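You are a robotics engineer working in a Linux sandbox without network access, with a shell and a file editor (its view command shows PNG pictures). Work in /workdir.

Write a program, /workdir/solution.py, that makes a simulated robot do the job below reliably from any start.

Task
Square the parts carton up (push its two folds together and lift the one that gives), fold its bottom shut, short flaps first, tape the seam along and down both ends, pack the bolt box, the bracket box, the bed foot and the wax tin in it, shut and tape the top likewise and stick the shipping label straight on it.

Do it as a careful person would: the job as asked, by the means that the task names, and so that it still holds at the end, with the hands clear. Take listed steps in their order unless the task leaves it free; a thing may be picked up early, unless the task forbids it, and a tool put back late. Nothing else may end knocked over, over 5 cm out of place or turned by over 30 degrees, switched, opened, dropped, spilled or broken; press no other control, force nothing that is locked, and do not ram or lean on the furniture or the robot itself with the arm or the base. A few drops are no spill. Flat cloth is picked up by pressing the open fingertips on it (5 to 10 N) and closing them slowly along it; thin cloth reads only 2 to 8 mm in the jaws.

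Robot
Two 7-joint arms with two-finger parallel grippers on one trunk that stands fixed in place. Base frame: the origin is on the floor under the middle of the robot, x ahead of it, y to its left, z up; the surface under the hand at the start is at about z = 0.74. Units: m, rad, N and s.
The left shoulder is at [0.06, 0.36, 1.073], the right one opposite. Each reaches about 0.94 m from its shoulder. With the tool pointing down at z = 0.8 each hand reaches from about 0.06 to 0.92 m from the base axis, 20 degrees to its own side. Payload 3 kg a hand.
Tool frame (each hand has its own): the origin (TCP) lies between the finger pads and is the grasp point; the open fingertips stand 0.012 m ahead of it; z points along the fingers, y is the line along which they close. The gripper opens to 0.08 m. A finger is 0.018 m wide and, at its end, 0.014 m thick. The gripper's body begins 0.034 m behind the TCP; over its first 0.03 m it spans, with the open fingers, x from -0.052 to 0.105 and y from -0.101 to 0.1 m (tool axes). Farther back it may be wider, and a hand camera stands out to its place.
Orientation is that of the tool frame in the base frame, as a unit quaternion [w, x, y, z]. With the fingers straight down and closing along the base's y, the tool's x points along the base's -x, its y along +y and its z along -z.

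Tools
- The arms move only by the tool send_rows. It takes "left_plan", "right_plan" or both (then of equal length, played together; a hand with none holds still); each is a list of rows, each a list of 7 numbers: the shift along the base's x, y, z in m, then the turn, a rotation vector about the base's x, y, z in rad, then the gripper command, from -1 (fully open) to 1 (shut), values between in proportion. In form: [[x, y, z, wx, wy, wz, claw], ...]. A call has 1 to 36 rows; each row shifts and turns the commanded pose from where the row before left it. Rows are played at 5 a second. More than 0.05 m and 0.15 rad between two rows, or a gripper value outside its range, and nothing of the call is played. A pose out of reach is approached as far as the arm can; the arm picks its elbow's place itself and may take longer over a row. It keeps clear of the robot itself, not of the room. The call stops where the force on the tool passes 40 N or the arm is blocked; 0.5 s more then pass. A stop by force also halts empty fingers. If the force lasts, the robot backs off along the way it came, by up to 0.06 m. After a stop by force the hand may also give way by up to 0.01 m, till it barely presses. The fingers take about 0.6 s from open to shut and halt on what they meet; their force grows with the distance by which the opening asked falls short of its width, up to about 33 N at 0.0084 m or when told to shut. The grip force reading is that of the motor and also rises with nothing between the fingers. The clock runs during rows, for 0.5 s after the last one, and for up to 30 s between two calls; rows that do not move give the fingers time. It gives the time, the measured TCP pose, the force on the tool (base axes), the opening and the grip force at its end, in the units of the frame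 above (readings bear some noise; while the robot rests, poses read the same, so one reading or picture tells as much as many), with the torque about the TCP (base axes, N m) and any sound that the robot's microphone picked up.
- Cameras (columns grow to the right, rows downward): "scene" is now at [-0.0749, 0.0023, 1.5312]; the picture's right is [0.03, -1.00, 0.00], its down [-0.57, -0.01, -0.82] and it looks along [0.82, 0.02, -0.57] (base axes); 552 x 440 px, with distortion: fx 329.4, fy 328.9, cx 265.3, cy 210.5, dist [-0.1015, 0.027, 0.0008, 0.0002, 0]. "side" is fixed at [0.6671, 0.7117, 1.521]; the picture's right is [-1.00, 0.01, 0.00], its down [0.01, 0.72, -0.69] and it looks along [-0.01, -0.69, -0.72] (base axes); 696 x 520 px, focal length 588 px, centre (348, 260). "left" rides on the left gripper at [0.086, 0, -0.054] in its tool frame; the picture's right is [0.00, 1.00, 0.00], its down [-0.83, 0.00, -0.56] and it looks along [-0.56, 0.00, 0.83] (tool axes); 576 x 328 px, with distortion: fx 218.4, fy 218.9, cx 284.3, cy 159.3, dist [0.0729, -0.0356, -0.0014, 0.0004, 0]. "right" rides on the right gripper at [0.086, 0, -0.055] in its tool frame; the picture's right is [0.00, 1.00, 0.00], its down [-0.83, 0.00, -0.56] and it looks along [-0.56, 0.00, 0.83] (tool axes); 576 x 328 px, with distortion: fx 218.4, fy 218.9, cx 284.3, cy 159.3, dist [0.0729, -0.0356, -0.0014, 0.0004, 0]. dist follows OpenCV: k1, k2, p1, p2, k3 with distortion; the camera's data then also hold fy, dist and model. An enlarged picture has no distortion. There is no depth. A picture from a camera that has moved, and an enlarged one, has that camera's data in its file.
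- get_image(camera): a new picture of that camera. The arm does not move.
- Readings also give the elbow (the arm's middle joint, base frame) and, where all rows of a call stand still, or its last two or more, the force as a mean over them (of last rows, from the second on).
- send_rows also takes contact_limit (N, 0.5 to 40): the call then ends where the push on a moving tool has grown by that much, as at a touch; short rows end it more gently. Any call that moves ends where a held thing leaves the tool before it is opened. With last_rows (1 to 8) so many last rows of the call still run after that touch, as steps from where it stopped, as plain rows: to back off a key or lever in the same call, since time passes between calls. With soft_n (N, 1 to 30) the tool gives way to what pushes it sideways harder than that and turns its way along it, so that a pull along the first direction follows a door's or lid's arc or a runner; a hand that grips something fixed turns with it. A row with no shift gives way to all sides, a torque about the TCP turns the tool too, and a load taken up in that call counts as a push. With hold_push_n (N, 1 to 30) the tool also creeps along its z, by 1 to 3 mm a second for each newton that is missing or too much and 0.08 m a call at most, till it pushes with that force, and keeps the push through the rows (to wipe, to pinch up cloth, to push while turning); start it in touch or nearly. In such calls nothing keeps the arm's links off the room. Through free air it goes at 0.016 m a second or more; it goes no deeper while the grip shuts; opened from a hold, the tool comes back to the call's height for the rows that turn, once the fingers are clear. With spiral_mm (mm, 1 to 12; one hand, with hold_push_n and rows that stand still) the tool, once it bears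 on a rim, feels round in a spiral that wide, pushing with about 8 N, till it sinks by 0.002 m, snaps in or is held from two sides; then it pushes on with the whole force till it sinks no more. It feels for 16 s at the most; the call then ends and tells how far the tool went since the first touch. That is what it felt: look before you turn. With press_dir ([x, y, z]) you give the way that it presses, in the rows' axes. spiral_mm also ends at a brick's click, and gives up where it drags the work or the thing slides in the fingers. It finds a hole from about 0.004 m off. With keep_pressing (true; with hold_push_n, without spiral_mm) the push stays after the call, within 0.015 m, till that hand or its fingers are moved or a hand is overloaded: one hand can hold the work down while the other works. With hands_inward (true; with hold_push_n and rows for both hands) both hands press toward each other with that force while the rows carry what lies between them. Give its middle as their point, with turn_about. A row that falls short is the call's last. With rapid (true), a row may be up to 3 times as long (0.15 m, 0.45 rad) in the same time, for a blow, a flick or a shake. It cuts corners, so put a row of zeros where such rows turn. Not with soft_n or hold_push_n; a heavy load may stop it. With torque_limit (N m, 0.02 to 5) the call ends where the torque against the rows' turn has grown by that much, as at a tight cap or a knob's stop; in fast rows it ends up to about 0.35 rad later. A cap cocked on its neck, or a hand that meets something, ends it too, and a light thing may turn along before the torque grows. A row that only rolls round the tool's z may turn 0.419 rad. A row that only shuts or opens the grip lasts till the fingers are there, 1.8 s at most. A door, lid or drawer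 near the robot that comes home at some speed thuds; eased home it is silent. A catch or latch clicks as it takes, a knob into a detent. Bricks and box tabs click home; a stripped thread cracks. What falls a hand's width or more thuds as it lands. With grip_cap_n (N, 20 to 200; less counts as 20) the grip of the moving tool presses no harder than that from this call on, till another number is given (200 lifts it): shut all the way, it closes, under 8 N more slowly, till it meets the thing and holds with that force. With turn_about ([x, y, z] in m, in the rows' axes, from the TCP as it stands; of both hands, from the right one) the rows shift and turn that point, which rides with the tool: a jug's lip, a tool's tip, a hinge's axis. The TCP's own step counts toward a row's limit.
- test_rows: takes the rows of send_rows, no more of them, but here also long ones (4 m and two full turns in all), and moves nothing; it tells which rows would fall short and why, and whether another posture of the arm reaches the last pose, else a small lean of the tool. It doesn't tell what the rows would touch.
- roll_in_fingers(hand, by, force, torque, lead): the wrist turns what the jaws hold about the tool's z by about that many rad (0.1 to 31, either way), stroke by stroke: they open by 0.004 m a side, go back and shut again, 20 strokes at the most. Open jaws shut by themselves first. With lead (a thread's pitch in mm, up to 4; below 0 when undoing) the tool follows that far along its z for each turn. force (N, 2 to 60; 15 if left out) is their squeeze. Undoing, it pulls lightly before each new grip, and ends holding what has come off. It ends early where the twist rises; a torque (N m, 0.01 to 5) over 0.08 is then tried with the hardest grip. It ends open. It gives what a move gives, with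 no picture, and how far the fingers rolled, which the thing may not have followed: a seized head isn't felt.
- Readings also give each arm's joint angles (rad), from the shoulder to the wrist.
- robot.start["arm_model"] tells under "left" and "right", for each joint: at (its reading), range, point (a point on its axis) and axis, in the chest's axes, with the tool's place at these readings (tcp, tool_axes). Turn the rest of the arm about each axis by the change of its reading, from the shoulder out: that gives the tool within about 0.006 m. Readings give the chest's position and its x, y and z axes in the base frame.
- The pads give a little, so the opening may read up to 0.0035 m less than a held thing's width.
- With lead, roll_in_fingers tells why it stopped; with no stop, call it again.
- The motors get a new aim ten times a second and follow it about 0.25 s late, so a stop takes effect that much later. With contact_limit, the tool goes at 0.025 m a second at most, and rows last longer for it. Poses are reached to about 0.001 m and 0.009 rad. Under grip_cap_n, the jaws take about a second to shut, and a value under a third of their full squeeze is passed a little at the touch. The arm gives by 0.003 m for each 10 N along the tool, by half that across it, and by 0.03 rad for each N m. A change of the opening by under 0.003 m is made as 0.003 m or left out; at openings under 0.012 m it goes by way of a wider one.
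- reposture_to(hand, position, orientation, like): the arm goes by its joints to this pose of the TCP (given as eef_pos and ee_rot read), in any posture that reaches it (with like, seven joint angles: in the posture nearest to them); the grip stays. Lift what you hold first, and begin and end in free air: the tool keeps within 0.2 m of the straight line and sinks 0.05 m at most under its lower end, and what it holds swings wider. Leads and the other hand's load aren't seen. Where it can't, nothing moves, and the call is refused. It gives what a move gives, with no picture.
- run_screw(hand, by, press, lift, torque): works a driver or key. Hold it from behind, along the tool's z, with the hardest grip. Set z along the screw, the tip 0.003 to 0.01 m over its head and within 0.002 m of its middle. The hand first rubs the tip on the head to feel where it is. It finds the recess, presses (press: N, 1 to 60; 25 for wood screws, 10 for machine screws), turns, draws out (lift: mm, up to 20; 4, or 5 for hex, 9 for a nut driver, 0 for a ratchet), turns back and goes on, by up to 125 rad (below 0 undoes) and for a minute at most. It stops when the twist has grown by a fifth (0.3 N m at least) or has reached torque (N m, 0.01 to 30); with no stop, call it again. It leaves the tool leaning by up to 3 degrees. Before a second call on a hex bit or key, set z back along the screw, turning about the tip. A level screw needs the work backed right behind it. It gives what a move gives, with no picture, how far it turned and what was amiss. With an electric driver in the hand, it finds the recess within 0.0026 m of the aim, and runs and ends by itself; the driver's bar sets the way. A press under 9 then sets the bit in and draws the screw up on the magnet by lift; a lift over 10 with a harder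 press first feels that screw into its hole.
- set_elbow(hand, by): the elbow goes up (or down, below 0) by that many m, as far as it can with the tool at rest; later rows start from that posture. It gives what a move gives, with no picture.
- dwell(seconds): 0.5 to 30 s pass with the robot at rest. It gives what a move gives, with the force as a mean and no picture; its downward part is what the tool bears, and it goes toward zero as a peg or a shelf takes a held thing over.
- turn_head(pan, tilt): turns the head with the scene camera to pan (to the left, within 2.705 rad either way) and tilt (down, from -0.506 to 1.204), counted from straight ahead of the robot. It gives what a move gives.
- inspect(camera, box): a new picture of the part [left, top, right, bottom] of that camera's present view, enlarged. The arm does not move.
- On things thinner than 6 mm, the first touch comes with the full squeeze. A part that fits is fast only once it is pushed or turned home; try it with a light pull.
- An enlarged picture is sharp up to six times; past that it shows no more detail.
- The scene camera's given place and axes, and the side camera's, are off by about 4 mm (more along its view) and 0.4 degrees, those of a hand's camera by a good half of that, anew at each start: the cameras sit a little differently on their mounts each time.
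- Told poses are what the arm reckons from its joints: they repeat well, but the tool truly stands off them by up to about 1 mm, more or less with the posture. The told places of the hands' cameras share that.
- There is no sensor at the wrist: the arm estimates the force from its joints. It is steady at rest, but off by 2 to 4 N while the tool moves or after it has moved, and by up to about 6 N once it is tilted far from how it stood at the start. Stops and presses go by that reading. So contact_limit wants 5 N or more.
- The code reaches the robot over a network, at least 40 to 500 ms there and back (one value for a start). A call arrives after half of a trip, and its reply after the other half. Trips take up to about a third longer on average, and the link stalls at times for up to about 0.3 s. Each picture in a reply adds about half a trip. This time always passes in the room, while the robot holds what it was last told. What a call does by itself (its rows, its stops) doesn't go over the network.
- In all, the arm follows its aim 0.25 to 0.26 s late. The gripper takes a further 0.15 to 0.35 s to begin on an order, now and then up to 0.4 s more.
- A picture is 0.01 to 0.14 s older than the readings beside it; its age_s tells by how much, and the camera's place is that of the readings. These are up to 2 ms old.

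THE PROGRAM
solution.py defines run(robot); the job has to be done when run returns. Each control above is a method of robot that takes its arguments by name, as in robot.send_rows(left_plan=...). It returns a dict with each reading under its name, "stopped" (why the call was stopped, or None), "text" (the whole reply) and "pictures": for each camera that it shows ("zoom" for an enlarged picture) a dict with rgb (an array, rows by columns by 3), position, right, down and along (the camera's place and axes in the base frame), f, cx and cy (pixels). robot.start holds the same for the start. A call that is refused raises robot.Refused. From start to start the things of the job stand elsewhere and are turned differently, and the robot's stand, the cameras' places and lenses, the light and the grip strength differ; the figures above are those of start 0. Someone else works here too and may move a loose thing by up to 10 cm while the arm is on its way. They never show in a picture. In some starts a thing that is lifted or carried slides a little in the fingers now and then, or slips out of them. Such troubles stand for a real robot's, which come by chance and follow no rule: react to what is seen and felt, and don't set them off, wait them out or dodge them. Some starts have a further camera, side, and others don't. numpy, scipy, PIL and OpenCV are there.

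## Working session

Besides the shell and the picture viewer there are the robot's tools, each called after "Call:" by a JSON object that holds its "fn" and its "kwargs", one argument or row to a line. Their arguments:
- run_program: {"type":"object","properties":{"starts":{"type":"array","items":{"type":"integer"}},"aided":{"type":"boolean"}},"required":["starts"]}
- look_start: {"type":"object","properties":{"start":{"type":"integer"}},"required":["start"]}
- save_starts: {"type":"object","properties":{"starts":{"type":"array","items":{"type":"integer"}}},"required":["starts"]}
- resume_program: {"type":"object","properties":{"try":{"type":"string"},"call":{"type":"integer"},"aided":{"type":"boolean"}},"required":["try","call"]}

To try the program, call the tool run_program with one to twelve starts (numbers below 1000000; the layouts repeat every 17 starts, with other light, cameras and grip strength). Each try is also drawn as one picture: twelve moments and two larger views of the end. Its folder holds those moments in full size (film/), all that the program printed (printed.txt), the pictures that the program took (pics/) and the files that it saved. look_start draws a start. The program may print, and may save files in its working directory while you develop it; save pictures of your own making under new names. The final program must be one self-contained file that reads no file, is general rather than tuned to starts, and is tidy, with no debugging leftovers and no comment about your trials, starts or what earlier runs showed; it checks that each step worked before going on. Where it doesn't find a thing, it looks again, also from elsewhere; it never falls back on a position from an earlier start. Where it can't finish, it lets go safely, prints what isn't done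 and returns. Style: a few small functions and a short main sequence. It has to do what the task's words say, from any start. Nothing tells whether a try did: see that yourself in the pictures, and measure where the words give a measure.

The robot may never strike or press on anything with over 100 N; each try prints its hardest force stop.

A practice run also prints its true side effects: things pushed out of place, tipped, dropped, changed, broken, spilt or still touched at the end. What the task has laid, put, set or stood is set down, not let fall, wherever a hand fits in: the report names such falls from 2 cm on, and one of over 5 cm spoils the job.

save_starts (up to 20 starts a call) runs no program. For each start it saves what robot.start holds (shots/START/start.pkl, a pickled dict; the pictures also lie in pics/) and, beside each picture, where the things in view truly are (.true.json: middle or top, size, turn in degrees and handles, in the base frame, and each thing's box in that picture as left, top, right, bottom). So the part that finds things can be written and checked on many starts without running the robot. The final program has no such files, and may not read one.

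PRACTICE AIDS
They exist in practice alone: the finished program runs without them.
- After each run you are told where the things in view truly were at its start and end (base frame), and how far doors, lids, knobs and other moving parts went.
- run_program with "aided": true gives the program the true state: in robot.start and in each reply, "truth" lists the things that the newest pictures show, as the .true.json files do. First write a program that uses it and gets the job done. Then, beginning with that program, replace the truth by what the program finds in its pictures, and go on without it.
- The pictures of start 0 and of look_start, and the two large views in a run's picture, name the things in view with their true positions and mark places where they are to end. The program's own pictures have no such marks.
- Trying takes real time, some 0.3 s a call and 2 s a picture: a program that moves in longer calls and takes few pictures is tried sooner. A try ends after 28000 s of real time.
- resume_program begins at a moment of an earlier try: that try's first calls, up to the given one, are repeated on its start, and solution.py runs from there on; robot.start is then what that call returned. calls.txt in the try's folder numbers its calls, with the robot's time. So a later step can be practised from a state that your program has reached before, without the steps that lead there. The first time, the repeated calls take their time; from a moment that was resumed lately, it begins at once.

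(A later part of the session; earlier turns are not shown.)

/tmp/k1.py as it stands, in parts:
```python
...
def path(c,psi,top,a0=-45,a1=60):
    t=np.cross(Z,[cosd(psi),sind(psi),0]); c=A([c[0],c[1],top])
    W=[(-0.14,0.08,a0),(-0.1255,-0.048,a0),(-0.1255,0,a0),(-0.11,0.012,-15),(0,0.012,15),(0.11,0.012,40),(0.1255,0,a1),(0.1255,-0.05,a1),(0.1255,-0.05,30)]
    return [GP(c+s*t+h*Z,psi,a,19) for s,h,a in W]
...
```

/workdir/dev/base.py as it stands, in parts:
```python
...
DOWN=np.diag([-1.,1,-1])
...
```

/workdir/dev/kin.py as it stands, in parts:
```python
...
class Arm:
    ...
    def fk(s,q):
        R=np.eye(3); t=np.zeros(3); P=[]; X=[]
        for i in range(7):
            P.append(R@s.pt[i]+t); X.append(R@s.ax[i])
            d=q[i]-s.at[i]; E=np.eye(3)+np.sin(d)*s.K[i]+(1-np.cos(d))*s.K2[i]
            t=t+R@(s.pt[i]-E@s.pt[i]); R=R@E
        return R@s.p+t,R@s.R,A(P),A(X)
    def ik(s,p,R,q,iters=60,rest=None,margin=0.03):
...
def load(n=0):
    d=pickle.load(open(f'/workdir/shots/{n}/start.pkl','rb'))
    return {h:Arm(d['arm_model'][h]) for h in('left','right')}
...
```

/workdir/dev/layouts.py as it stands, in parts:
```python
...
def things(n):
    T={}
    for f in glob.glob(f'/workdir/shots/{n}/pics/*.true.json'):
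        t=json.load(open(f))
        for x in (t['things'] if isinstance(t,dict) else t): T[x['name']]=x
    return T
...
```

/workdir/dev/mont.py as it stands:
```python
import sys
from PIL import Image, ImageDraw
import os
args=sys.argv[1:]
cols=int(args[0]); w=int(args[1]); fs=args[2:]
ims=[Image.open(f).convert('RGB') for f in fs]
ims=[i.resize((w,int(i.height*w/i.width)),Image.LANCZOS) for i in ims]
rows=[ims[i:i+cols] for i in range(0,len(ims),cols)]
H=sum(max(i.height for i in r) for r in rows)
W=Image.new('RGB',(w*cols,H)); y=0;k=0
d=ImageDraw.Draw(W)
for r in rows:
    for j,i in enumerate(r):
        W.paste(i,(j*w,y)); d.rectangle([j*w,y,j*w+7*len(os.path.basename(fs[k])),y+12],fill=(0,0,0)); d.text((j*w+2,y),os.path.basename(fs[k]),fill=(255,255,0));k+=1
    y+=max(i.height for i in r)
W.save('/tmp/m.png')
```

View /tmp/m.png

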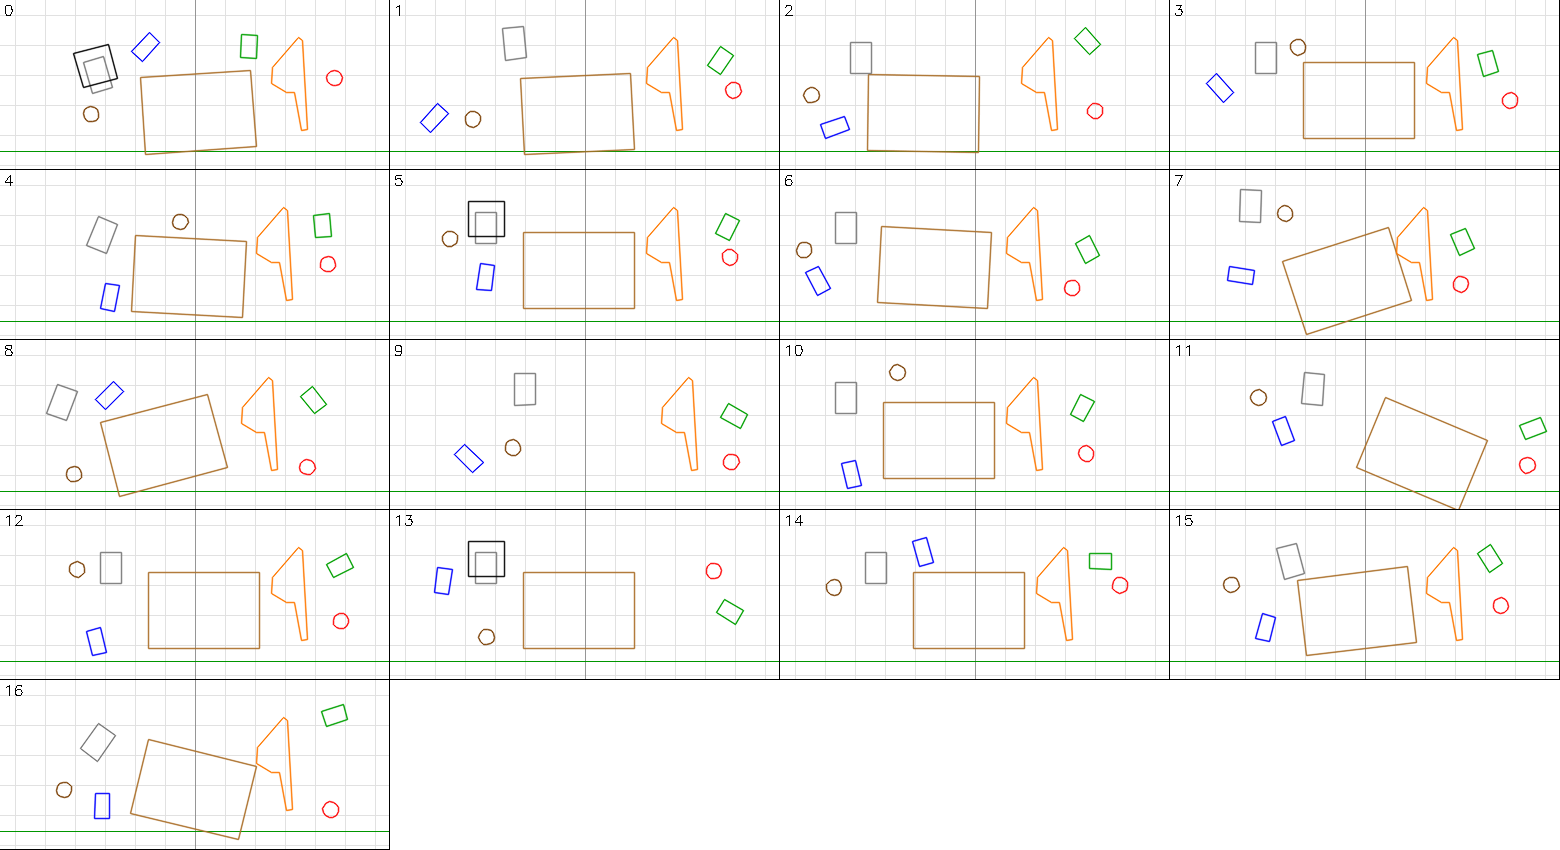

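```bash
cd /workdir; python3 dev/mont.py 2 780 start0/pics/000_scene.png start0/pics/000_side.png start0/pics/000_left.png start0/pics/000_right.png; ls runs/023_start14 runs/023_start14/film; cat runs/023_start14/calls.txt | tail -5; cat runs/023_start14/printed.txt; python3 - <<'E'
import json
t=json.load(open('/workdir/shots/0/pics/000_side.true.json'))
for x in (t['things'] if isinstance(t,dict) else t): print(x)
E
```

```text
runs/023_start14:
a.pkl
a.png
b.pkl
b.png
c.pkl
c.png
calls.txt
d.pkl
d.png
e.pkl
e.png
film
film.png
log.txt
pics
printed.txt
solution.py

runs/023_start14/film:
00_241s.png
01_241s.png
02_254s.png
03_254s.png
04_273s.png
05_273s.png
06_288s.png
07_288s.png
08_304s.png
09_304s.png
10_314s.png
11_314s.png
202 310.5 s send_rows
203 311.9 s dwell
204 312.2 s get_image
205 312.8 s inspect
206 313.3 s get_image
{'name': 'parts carton', 'centre': [0.671, 0.064, 0.742], 'size': [0.22, 0.101, 0.004], 'yaw': -86.0, 'tilt': 0, 'foot_top_z': [0.74, 0.743], 'box': [312, 353, 377, 360]}
{'name': 'bolt box', 'centre': [0.893, 0.164, 0.756], 'size': [0.085, 0.048, 0.032], 'yaw': 136.0, 'tilt': 0, 'foot_top_z': [0.74, 0.772], 'box': [170, 319, 230, 378]}
{'name': 'parts carton inside', 'top': [0.627, 0.061, 0.818], 'size': [0.208, 0.138], 'yaw': -86.0}
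{'name': 'bracket box', 'centre': [0.895, -0.18, 0.757], 'size': [0.075, 0.052, 0.034], 'yaw': -3.0, 'tilt': 0, 'foot_top_z': [0.74, 0.774], 'box': [204, 189, 248, 220]}
{'name': 'bed foot', 'centre': [0.67, 0.346, 0.758], 'size': [0.052, 0.052, 0.036], 'yaw': 161.0, 'tilt': 0, 'foot_top_z': [0.74, 0.776], 'box': [323, 433, 361, 477]}
{'name': 'wax tin', 'centre': [0.79, -0.465, 0.752], 'size': [0.053, 0.053, 0.025], 'yaw': -170.0, 'tilt': 0, 'foot_top_z': [0.74, 0.765], 'box': [276, 115, 299, 137]}
{'name': 'shipping label', 'centre': [0.8, 0.323, 0.815], 'size': [0.07, 0.105, 0.0], 'yaw': -74.0, 'tilt': 0, 'foot_top_z': [0.814, 0.816], 'box': [199, 388, 287, 455]}
{'name': 'parts carton left bottom flap', 'centre': [0.584, 0.094, 0.748], 'handles': [[0.556, 0.068, 0.749]], 'moves': 'turns', 'axis': [0.07, -1.0, 0.03], 'pivot': [0.622, 0.096, 0.748], 'now': 0.0, 'shut_open': [90.0, 0.0], 'box': [365, 280, 421, 353]}
{'name': 'parts carton left wall', 'centre': [0.669, 0.1, 0.748], 'moves': 'turns', 'axis': [-1.0, -0.07, 0.0], 'pivot': [0.674, 0.025, 0.749], 'now': 2.0, 'shut_open': [90.0, 0.0], 'box': [311, 281, 375, 358]}
{'name': 'parts carton front bottom flap', 'centre': [0.583, 0.059, 0.742], 'handles': [[0.551, 0.092, 0.742]], 'moves': 'turns', 'axis': [-0.07, 1.0, 0.0], 'pivot': [0.621, 0.061, 0.742], 'now': 0.0, 'shut_open': [90.0, 0.0], 'box': [368, 278, 424, 354]}
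{'name': 'parts carton left top flap', 'centre': [0.754, 0.105, 0.748], 'handles': [[0.783, 0.107, 0.748]], 'moves': 'turns', 'axis': [-0.07, 1.0, -0.03], 'pivot': [0.716, 0.103, 0.748], 'now': 0.0, 'shut_open': [90.0, 0.0], 'box': [267, 285, 315, 360]}
{'name': 'red tape gun', 'centre': [0.764, -0.321, 0.769], 'size': [0.307, 0.125, 0.058], 'yaw': 10.0, 'tilt': 0, 'foot_top_z': [0.74, 0.798], 'handles': [[0.675, -0.354, 0.769]], 'box': [220, 136, 365, 186]}
{'name': 'parts carton back bottom flap', 'centre': [0.593, -0.091, 0.751], 'handles': [[0.565, -0.129, 0.751]], 'moves': 'turns', 'axis': [0.07, -1.0, 0.0], 'pivot': [0.631, -0.088, 0.751], 'now': 0.0, 'shut_open': [90.0, 0.0], 'box': [356, 199, 410, 280]}
{'name': 'parts carton front top flap', 'centre': [0.76, 0.07, 0.742], 'handles': [[0.79, 0.072, 0.742]], 'moves': 'turns', 'axis': [0.07, -1.0, 0.0], 'pivot': [0.722, 0.068, 0.742], 'now': 0.0, 'shut_open': [90.0, 0.0], 'box': [265, 284, 312, 361]}
{'name': 'parts carton back wall', 'centre': [0.681, -0.085, 0.751], 'moves': 'turns', 'axis': [-1.0, -0.07, 0.0], 'pivot': [0.689, -0.195, 0.749], 'now': 178.0, 'shut_open': [90.0, 0.0], 'box': [305, 199, 368, 286]}
{'name': 'label feeder', 'centre': [0.83, 0.331, 0.777], 'size': [0.12, 0.118, 0.075], 'yaw': -74.0, 'tilt': 0, 'foot_top_z': [0.74, 0.815], 'box': [170, 381, 271, 505]}
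```

View /tmp/m.png

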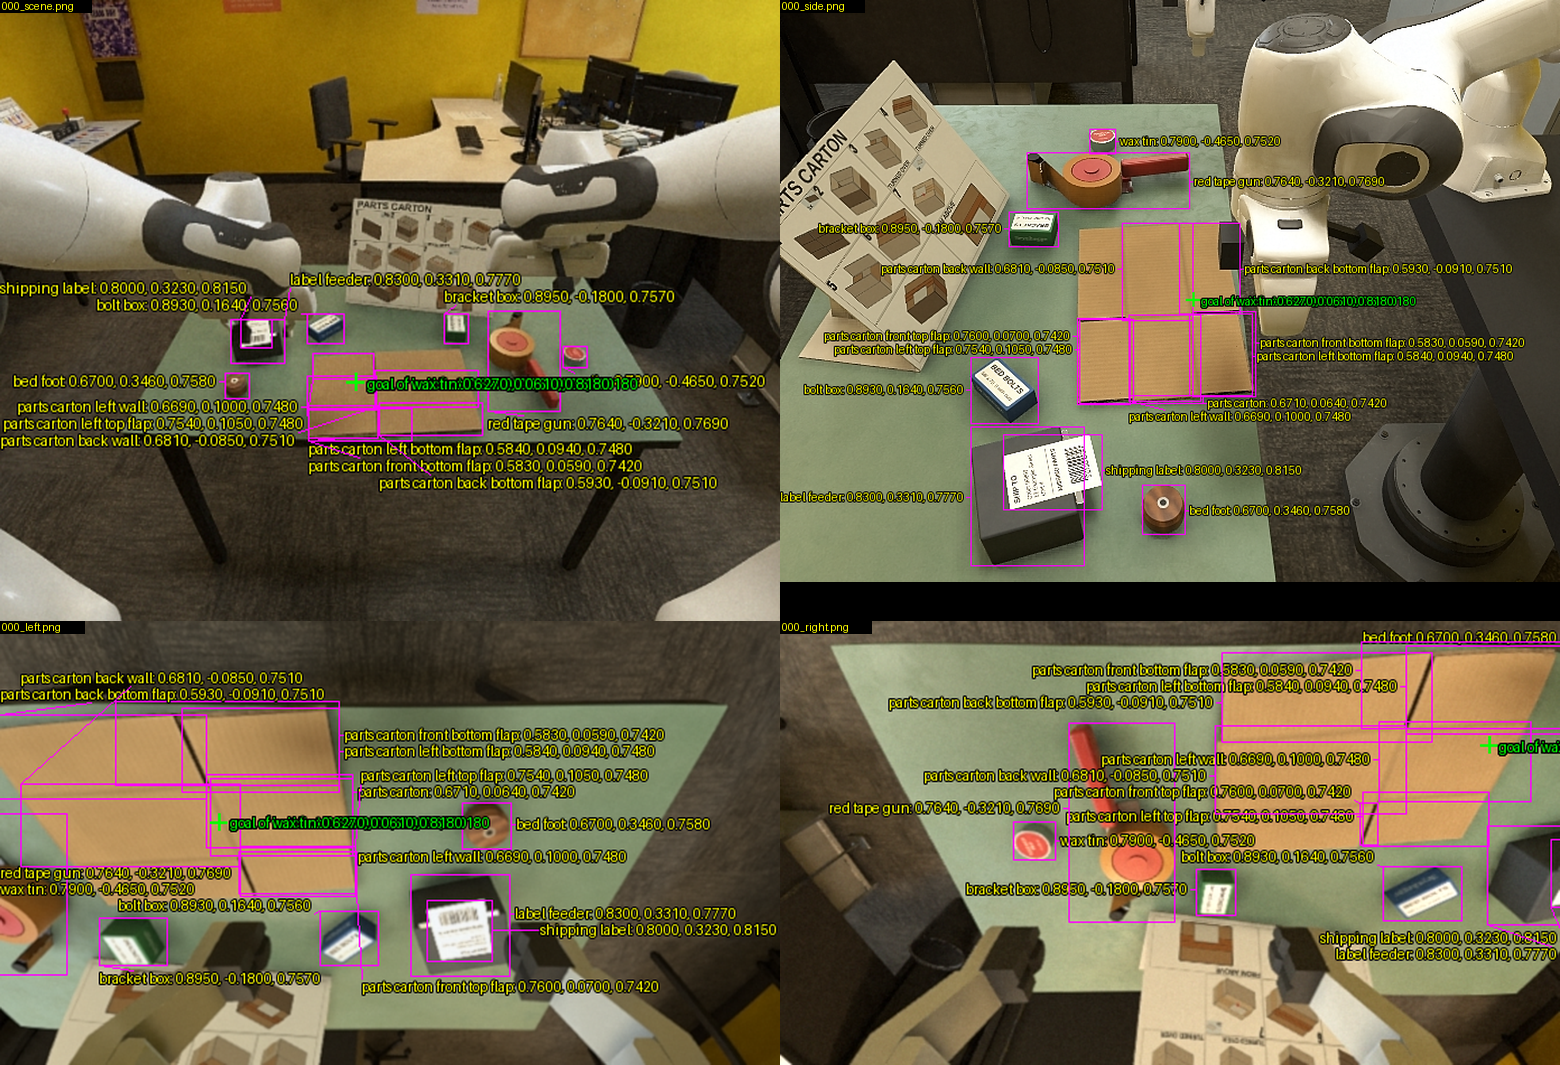

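```bash
mkdir -p /workdir/dev/src /tmp/w; cd /tmp/w; cat > pk.py <<'E'
import numpy as np,sys
sys.path.insert(0,'/workdir/dev')
A=np.array
def poly(ps,n=12):
    ps=A(ps); return np.vstack([np.linspace(ps[i],ps[(i+1)%len(ps)],n) for i in range(len(ps))])
H=np.vstack([poly([(-.009,.012),(.009,.012),(.009,-.034),(-.009,-.034)]),poly([(-.03,-.034),(.03,-.034),(.03,-.105),(-.03,-.105)]),poly([(-.052,-.042),(-.03,-.042),(-.03,-.08),(-.052,-.08)]),poly([(.07,-.048),(.105,-.048),(.105,-.082),(.07,-.082)]),poly([(-.05,-.105),(.05,-.105),(.05,-.25),(-.05,-.25)],30)])
def clear(w,z,d,sp):
    c,s=np.cos(np.radians(d)),np.sin(np.radians(d))
    X=w+H[:,0]*c+H[:,1]*s; Zz=z+H[:,0]*s-H[:,1]*c
    X=abs(X); rim=0.8445; sn,cs=np.sin(np.radians(sp)),np.cos(np.radians(sp))
    dw=np.where(Zz<rim,0.075-X,np.hypot(0.075-X,Zz-rim))
    t=np.clip((X-0.075)*sn+(Zz-rim)*cs,0,0.077); nn=-(X-0.075)*cs+(Zz-rim)*sn
    df=np.hypot(X-0.075-t*sn,Zz-rim-t*cs)*np.where((nn<0)&(t>0)&(t<0.077),-1,1)
    return np.minimum(dw,df).min()
for sp in (40,55):
  print('splay',sp)
  for z in (0.779,0.787,0.795,0.807,0.815):
    o=''
    for w in (-0.03,-0.015,0,0.015,0.03,0.043):
        b=max((clear(w,z,d,sp),d) for d in range(-30,50)); o+=' | w%+.3f d%3d c%+5.1f'%(w,b[1],b[0]*1e3)
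    print(z,o)
from layouts import things
for n in range(17):
    T=things(n); print(n,' '.join('%s(%.2f %.2f %d)'%(k.split()[0][:4],*T[k]['centre'][:2],T[k]['yaw']%180) for k in('bolt box','bracket box','bed foot','wax tin','shipping label') if k in T))
E
python3 pk.py
```

```text
splay 40
0.779  | w-0.030 d -3 c -4.7 | w-0.015 d 10 c -4.6 | w+0.000 d 18 c +0.4 | w+0.015 d 26 c +3.7 | w+0.030 d 32 c +4.5 | w+0.043 d 37 c +4.9
0.787  | w-0.030 d -4 c -4.2 | w-0.015 d  9 c -1.7 | w+0.000 d 17 c +2.9 | w+0.015 d 26 c +8.2 | w+0.030 d 31 c +8.7 | w+0.043 d 37 c +9.8
0.795  | w-0.030 d -4 c -4.5 | w-0.015 d  8 c +0.7 | w+0.000 d 16 c +6.6 | w+0.015 d 24 c+10.2 | w+0.030 d 31 c+13.9 | w+0.043 d 37 c+14.5
0.807  | w-0.030 d -3 c +1.0 | w-0.015 d  5 c +4.5 | w+0.000 d 15 c+10.7 | w+0.015 d 23 c+16.2 | w+0.030 d 31 c+19.7 | w+0.043 d 35 c+17.7
0.815  | w-0.030 d -3 c +6.1 | w-0.015 d  5 c +8.5 | w+0.000 d 14 c+13.7 | w+0.015 d 22 c+20.1 | w+0.030 d 30 c+24.2 | w+0.043 d 32 c+18.0
splay 55
0.779  | w-0.030 d -4 c -5.4 | w-0.015 d 10 c -4.3 | w+0.000 d 17 c +1.9 | w+0.015 d 24 c +7.8 | w+0.030 d 29 c +8.9 | w+0.043 d 34 c+10.9
0.787  | w-0.030 d -4 c -6.0 | w-0.015 d  8 c -0.4 | w+0.000 d 15 c +5.1 | w+0.015 d 23 c+10.9 | w+0.030 d 29 c+14.5 | w+0.043 d 34 c+15.7
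0.795  | w-0.030 d -4 c -5.5 | w-0.015 d  6 c +2.2 | w+0.000 d 14 c +8.8 | w+0.015 d 21 c+14.4 | w+0.030 d 29 c+20.7 | w+0.043 d 31 c+18.1
0.807  | w-0.030 d -3 c +2.7 | w-0.015 d  3 c +6.0 | w+0.000 d 12 c+13.6 | w+0.015 d 19 c+20.9 | w+0.030 d 26 c+25.9 | w+0.043 d 26 c+18.6
0.815  | w-0.030 d -3 c +9.2 | w-0.015 d  3 c+11.3 | w+0.000 d 10 c+16.7 | w+0.015 d 18 c+24.5 | w+0.030 d 25 c+30.7 | w+0.043 d 23 c+19.0
0 bolt(0.89 0.16 136) brac(0.90 -0.18 177) bed(0.67 0.35 161) wax(0.79 -0.47 10) ship(0.80 0.32 106)
1 bolt(0.66 0.50 137) brac(0.85 -0.45 146) bed(0.65 0.37 51) wax(0.75 -0.49 57) ship(0.91 0.23 97)
2 bolt(0.63 0.47 110) brac(0.91 -0.38 43) bed(0.73 0.55 10) wax(0.68 -0.40 118) ship(0.86 0.38 90)
3 bolt(0.76 0.48 42) brac(0.84 -0.41 16) bed(0.89 0.22 115) wax(0.71 -0.48 119) ship(0.86 0.33 90)
4 bolt(0.63 0.28 170) brac(0.86 -0.42 6) bed(0.88 0.05 10) wax(0.74 -0.44 91) ship(0.83 0.31 68)
5 bolt(0.69 0.33 173) brac(0.86 -0.47 153) bed(0.82 0.45 56) wax(0.76 -0.48 63) ship(0.86 0.33 90)
6 bolt(0.68 0.52 27) brac(0.79 -0.38 27) bed(0.78 0.57 18) wax(0.66 -0.32 166) ship(0.86 0.43 90)
7 bolt(0.70 0.41 81) brac(0.81 -0.33 24) bed(0.91 0.27 133) wax(0.67 -0.32 17) ship(0.93 0.38 88)
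8 bolt(0.86 0.28 134) brac(0.85 -0.40 39) bed(0.60 0.40 99) wax(0.63 -0.38 156) ship(0.84 0.44 70)
9 bolt(0.66 0.39 45) brac(0.80 -0.50 62) bed(0.69 0.24 89) wax(0.64 -0.49 29) ship(0.89 0.20 91)
10 bolt(0.60 0.41 13) brac(0.82 -0.36 153) bed(0.94 0.26 156) wax(0.67 -0.37 0) ship(0.86 0.43 90)
11 bolt(0.75 0.27 21) brac(0.76 -0.56 112) bed(0.86 0.35 97) wax(0.63 -0.54 62) ship(0.89 0.17 85)
12 bolt(0.61 0.33 14) brac(0.86 -0.48 118) bed(0.85 0.39 143) wax(0.68 -0.49 27) ship(0.86 0.28 90)
13 bolt(0.81 0.47 172) brac(0.71 -0.48 59) bed(0.63 0.33 38) wax(0.85 -0.43 156) ship(0.86 0.33 90)
14 bolt(0.91 0.17 15) brac(0.88 -0.42 89) bed(0.79 0.47 39) wax(0.80 -0.48 31) ship(0.86 0.33 90)
15 bolt(0.66 0.33 165) brac(0.89 -0.42 34) bed(0.80 0.45 31) wax(0.73 -0.45 152) ship(0.88 0.25 105)
16 bolt(0.63 0.31 179) brac(0.93 -0.47 107) bed(0.68 0.44 160) wax(0.62 -0.45 54) ship(0.84 0.32 55)
```

```bash
cd /tmp/w; cat > q.py <<'E'
import sys; sys.path.insert(0,'/workdir/dev')
from base import *
import kin
arms=kin.load(0)
for h,y in(('left',0.29),('right',-0.23)):
    a=arms[h]; q,e=a.ik(A([0.58,y,1.10]),DOWN,A([0,0,0,2.1,0,1,0.]),rest=A([0,0,0,2.1,0,1,0.])); print(h,q.round(2),e); p,R,P,X=a.fk(q); print((P-p)@R)
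E
python3 q.py; cd /workdir; python3 - <<'E'
import pickle
d=pickle.load(open('/workdir/shots/3/start.pkl','rb'))
print([k for k in d]); print(d['pictures'].keys()); print({k:v for k,v in d['pictures']['left'].items() if k!='rgb'})
E
python3 dev/mont.py 3 520 $(for n in 2 4 9 11 14 16; do ls shots/$n/pics/*scene.png; done); cat runs/019_start14/log.txt | cut -c1-250 | head -40
```

```text
left [ 0.06 -0.09  0.07  2.1   0.01  1.13  0.13] 1.8193690987597222e-05
[[ 0.52    0.07    0.0271]
 [ 0.52    0.07    0.0271]
 [ 0.5483  0.0717 -0.2877]
 [ 0.4668  0.0609 -0.295 ]
 [ 0.0873  0.0113 -0.2069]
 [ 0.0873  0.0113 -0.2069]
 [ 0.     -0.     -0.1   ]]
right [ 0.12 -0.06  0.13  2.06  0.01  1.14  0.24] 2.9888034554737593e-05
[[ 0.52   -0.13    0.0271]
 [ 0.52   -0.13    0.0271]
 [ 0.5376 -0.132  -0.2885]
 [ 0.4577 -0.1122 -0.293 ]
 [ 0.0855 -0.0209 -0.207 ]
 [ 0.0855 -0.0209 -0.207 ]
 [ 0.0001  0.     -0.1   ]]
['stopped', 'text', 't', 'left_eef_pos', 'left_ee_rot', 'left_wrist_force', 'left_wrist_torque', 'left_finger_gap', 'left_grasp_force', 'left_joint angles', 'left_elbow', 'right_eef_pos', 'right_ee_rot', 'right_wrist_force', 'right_wrist_torque', 'right_finger_gap', 'right_grasp_force', 'right_joint angles', 'right_elbow', 'chest position', 'chest axes', 'head pan, tilt', 'pictures', 'arm_model']
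dict_keys(['scene', 'right', 'left', 'side'])
{'position': array([0.255 , 0.6722, 1.0605]), 'right': array([-0.0023,  1.    , -0.0013]), 'down': array([0.8261, 0.0027, 0.5635]), 'along': array([ 5.635e-01,  2.000e-04, -8.261e-01]), 'f': 218.4, 'cx': 284.3, 'cy': 159.3, 'fy': 218.9, 'dist': array([ 0.0729, -0.0356, -0.0014,  0.0004,  0.    ]), 'model': 'radial', 'age_s': 0.024}
[t=187.9]  l:[0.6013 0.04   0.9457] F=[ 1.9 -2.3  4.2] g=0.0614 ERR 0.004 r:[ 0.7321 -0.2949  0.7683] F=[ 0.  -1.  -0.2] g=0.08  
[t=190.3]  l:[0.6012 0.0397 0.9441] F=[ 0.2 -1.8  2.6] g=0.0374 r:[ 0.7317 -0.2949  0.7684] F=[-0.2 -0.6 -0.2] g=0.0221  
[t=192.4]  l:[0.6011 0.0395 0.9308] F=[-0.4 -2.9  8.6] g=0.0354 ERR 0.005 r:[ 0.7318 -0.2951  0.8287] F=[ 0.5  0.9 -4.4] g=0.0221  
   T  :[0.659, -0.036, 0.866] y0.0 t90 bB=90 bW=93 fB=90 fT=1 lB=91 lT=-0 lW=87 rB=95 red tape gun:[0.764, -0.272, 0.828] y10.0 t2
[t=199.8]  r:[0.8129 0.0398 1.131 ] F=[ 0.1 -1.9 -3.3] g=0.0221  
     FT [0.19, -1.43, -3.12] [-0.15, 0.04, 0.05] 0.0221 21.0 [0.293, 0.883, 0.035, 0.911, 1.285, 1.154, 1.309]
     {'name': 'red tape gun', 'centre': [0.835, 0.038, 1.097], 'size': [0.307, 0.125, 0.058], 'yaw': -8.0, 'tilt': 89, 'foot_top_z': [0.935, 1.258], 'handles': [[0.805, 0.04, 1.187]]}
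   T a 
[t=204.3]  r:[0.813  0.0389 1.0496] F=[-0.5 -1.5 -1.8] g=0.0221  
     FT [-0.44, -1.37, -2.43] [-0.23, 0.1, 0.02] 0.0221 20.7 [0.281, 0.944, 0.068, 0.981, 1.311, 1.107, 1.18]
[t=207.3]  r:[0.7972 0.0398 1.0486] F=[ 0.2 -1.9 -3.2] g=0.0221  
     FT [0.3, -2.41, -2.51] [0.01, 0.21, 0.11] 0.0221 21.0 [0.278, 0.867, 0.08, 1.108, 1.332, 1.084, 1.127]
[t=209.8]  r:[0.7931 0.0394 1.049 ] F=[ 3.1 -2.4 -2.3] g=0.0221  
     FT [3.09, -2.3, -2.14] [0.01, -0.27, -0.04] 0.0221 20.9 [0.276, 0.843, 0.086, 1.148, 1.342, 1.068, 1.094]
[t=212.2]  r:[0.7886 0.039  1.0492] F=[ 4.1 -2.8 -2.3] g=0.0222  
     FT [3.86, -2.89, -2.23] [-0.09, -0.61, -0.04] 0.0222 20.7 [0.276, 0.822, 0.089, 1.183, 1.347, 1.059, 1.075]
   T b :[0.659, -0.036, 0.866] y0.0 t90 bB=90 bW=93 fB=90 fT=1 lB=91 lT=-0 lW=87 rB=95 red tape gun:[0.812, 0.037, 1.016] y-9.0 t88
[t=217.2]  r:[0.7889 0.0392 1.0966] F=[ 3.1 -2.1 -2.6] g=0.0222  
     FT [3.13, -2.15, -2.59] [-0.09, -0.5, -0.11] 0.0222 21.1 [0.278, 0.778, 0.084, 1.152, 1.314, 1.082, 1.162]
[t=221.0]  r:[0.7986 0.0398 1.1055] F=[ 1.1 -2.1  8. ] g=0.0221 ERR 0.006  
     FT [0.79, -2.2, 8.13] [-0.26, 0.22, 0.07] 0.0221 20.8 [0.269, 0.887, 0.07, 0.955, 1.26, 1.208, 1.489]
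[t=224.2]  r:[0.7682 0.0398 1.1052] F=[ 1.1 -0.8  7.6] g=0.0221 ERR 0.006  
     FT [1.14, -1.08, 7.55] [-0.01, 0.2, -0.01] 0.0221 21.2 [0.293, 0.742, 0.044, 1.187, 1.323, 1.18, 1.398]
   T c :[0.659, -0.036, 0.866] y0.0 t90 bB=90 bW=93 fB=90 fT=1 lB=91 lT=-0 lW=87 rB=95 red tape gun:[0.782, 0.038, 1.067] y-168.0 t89
```

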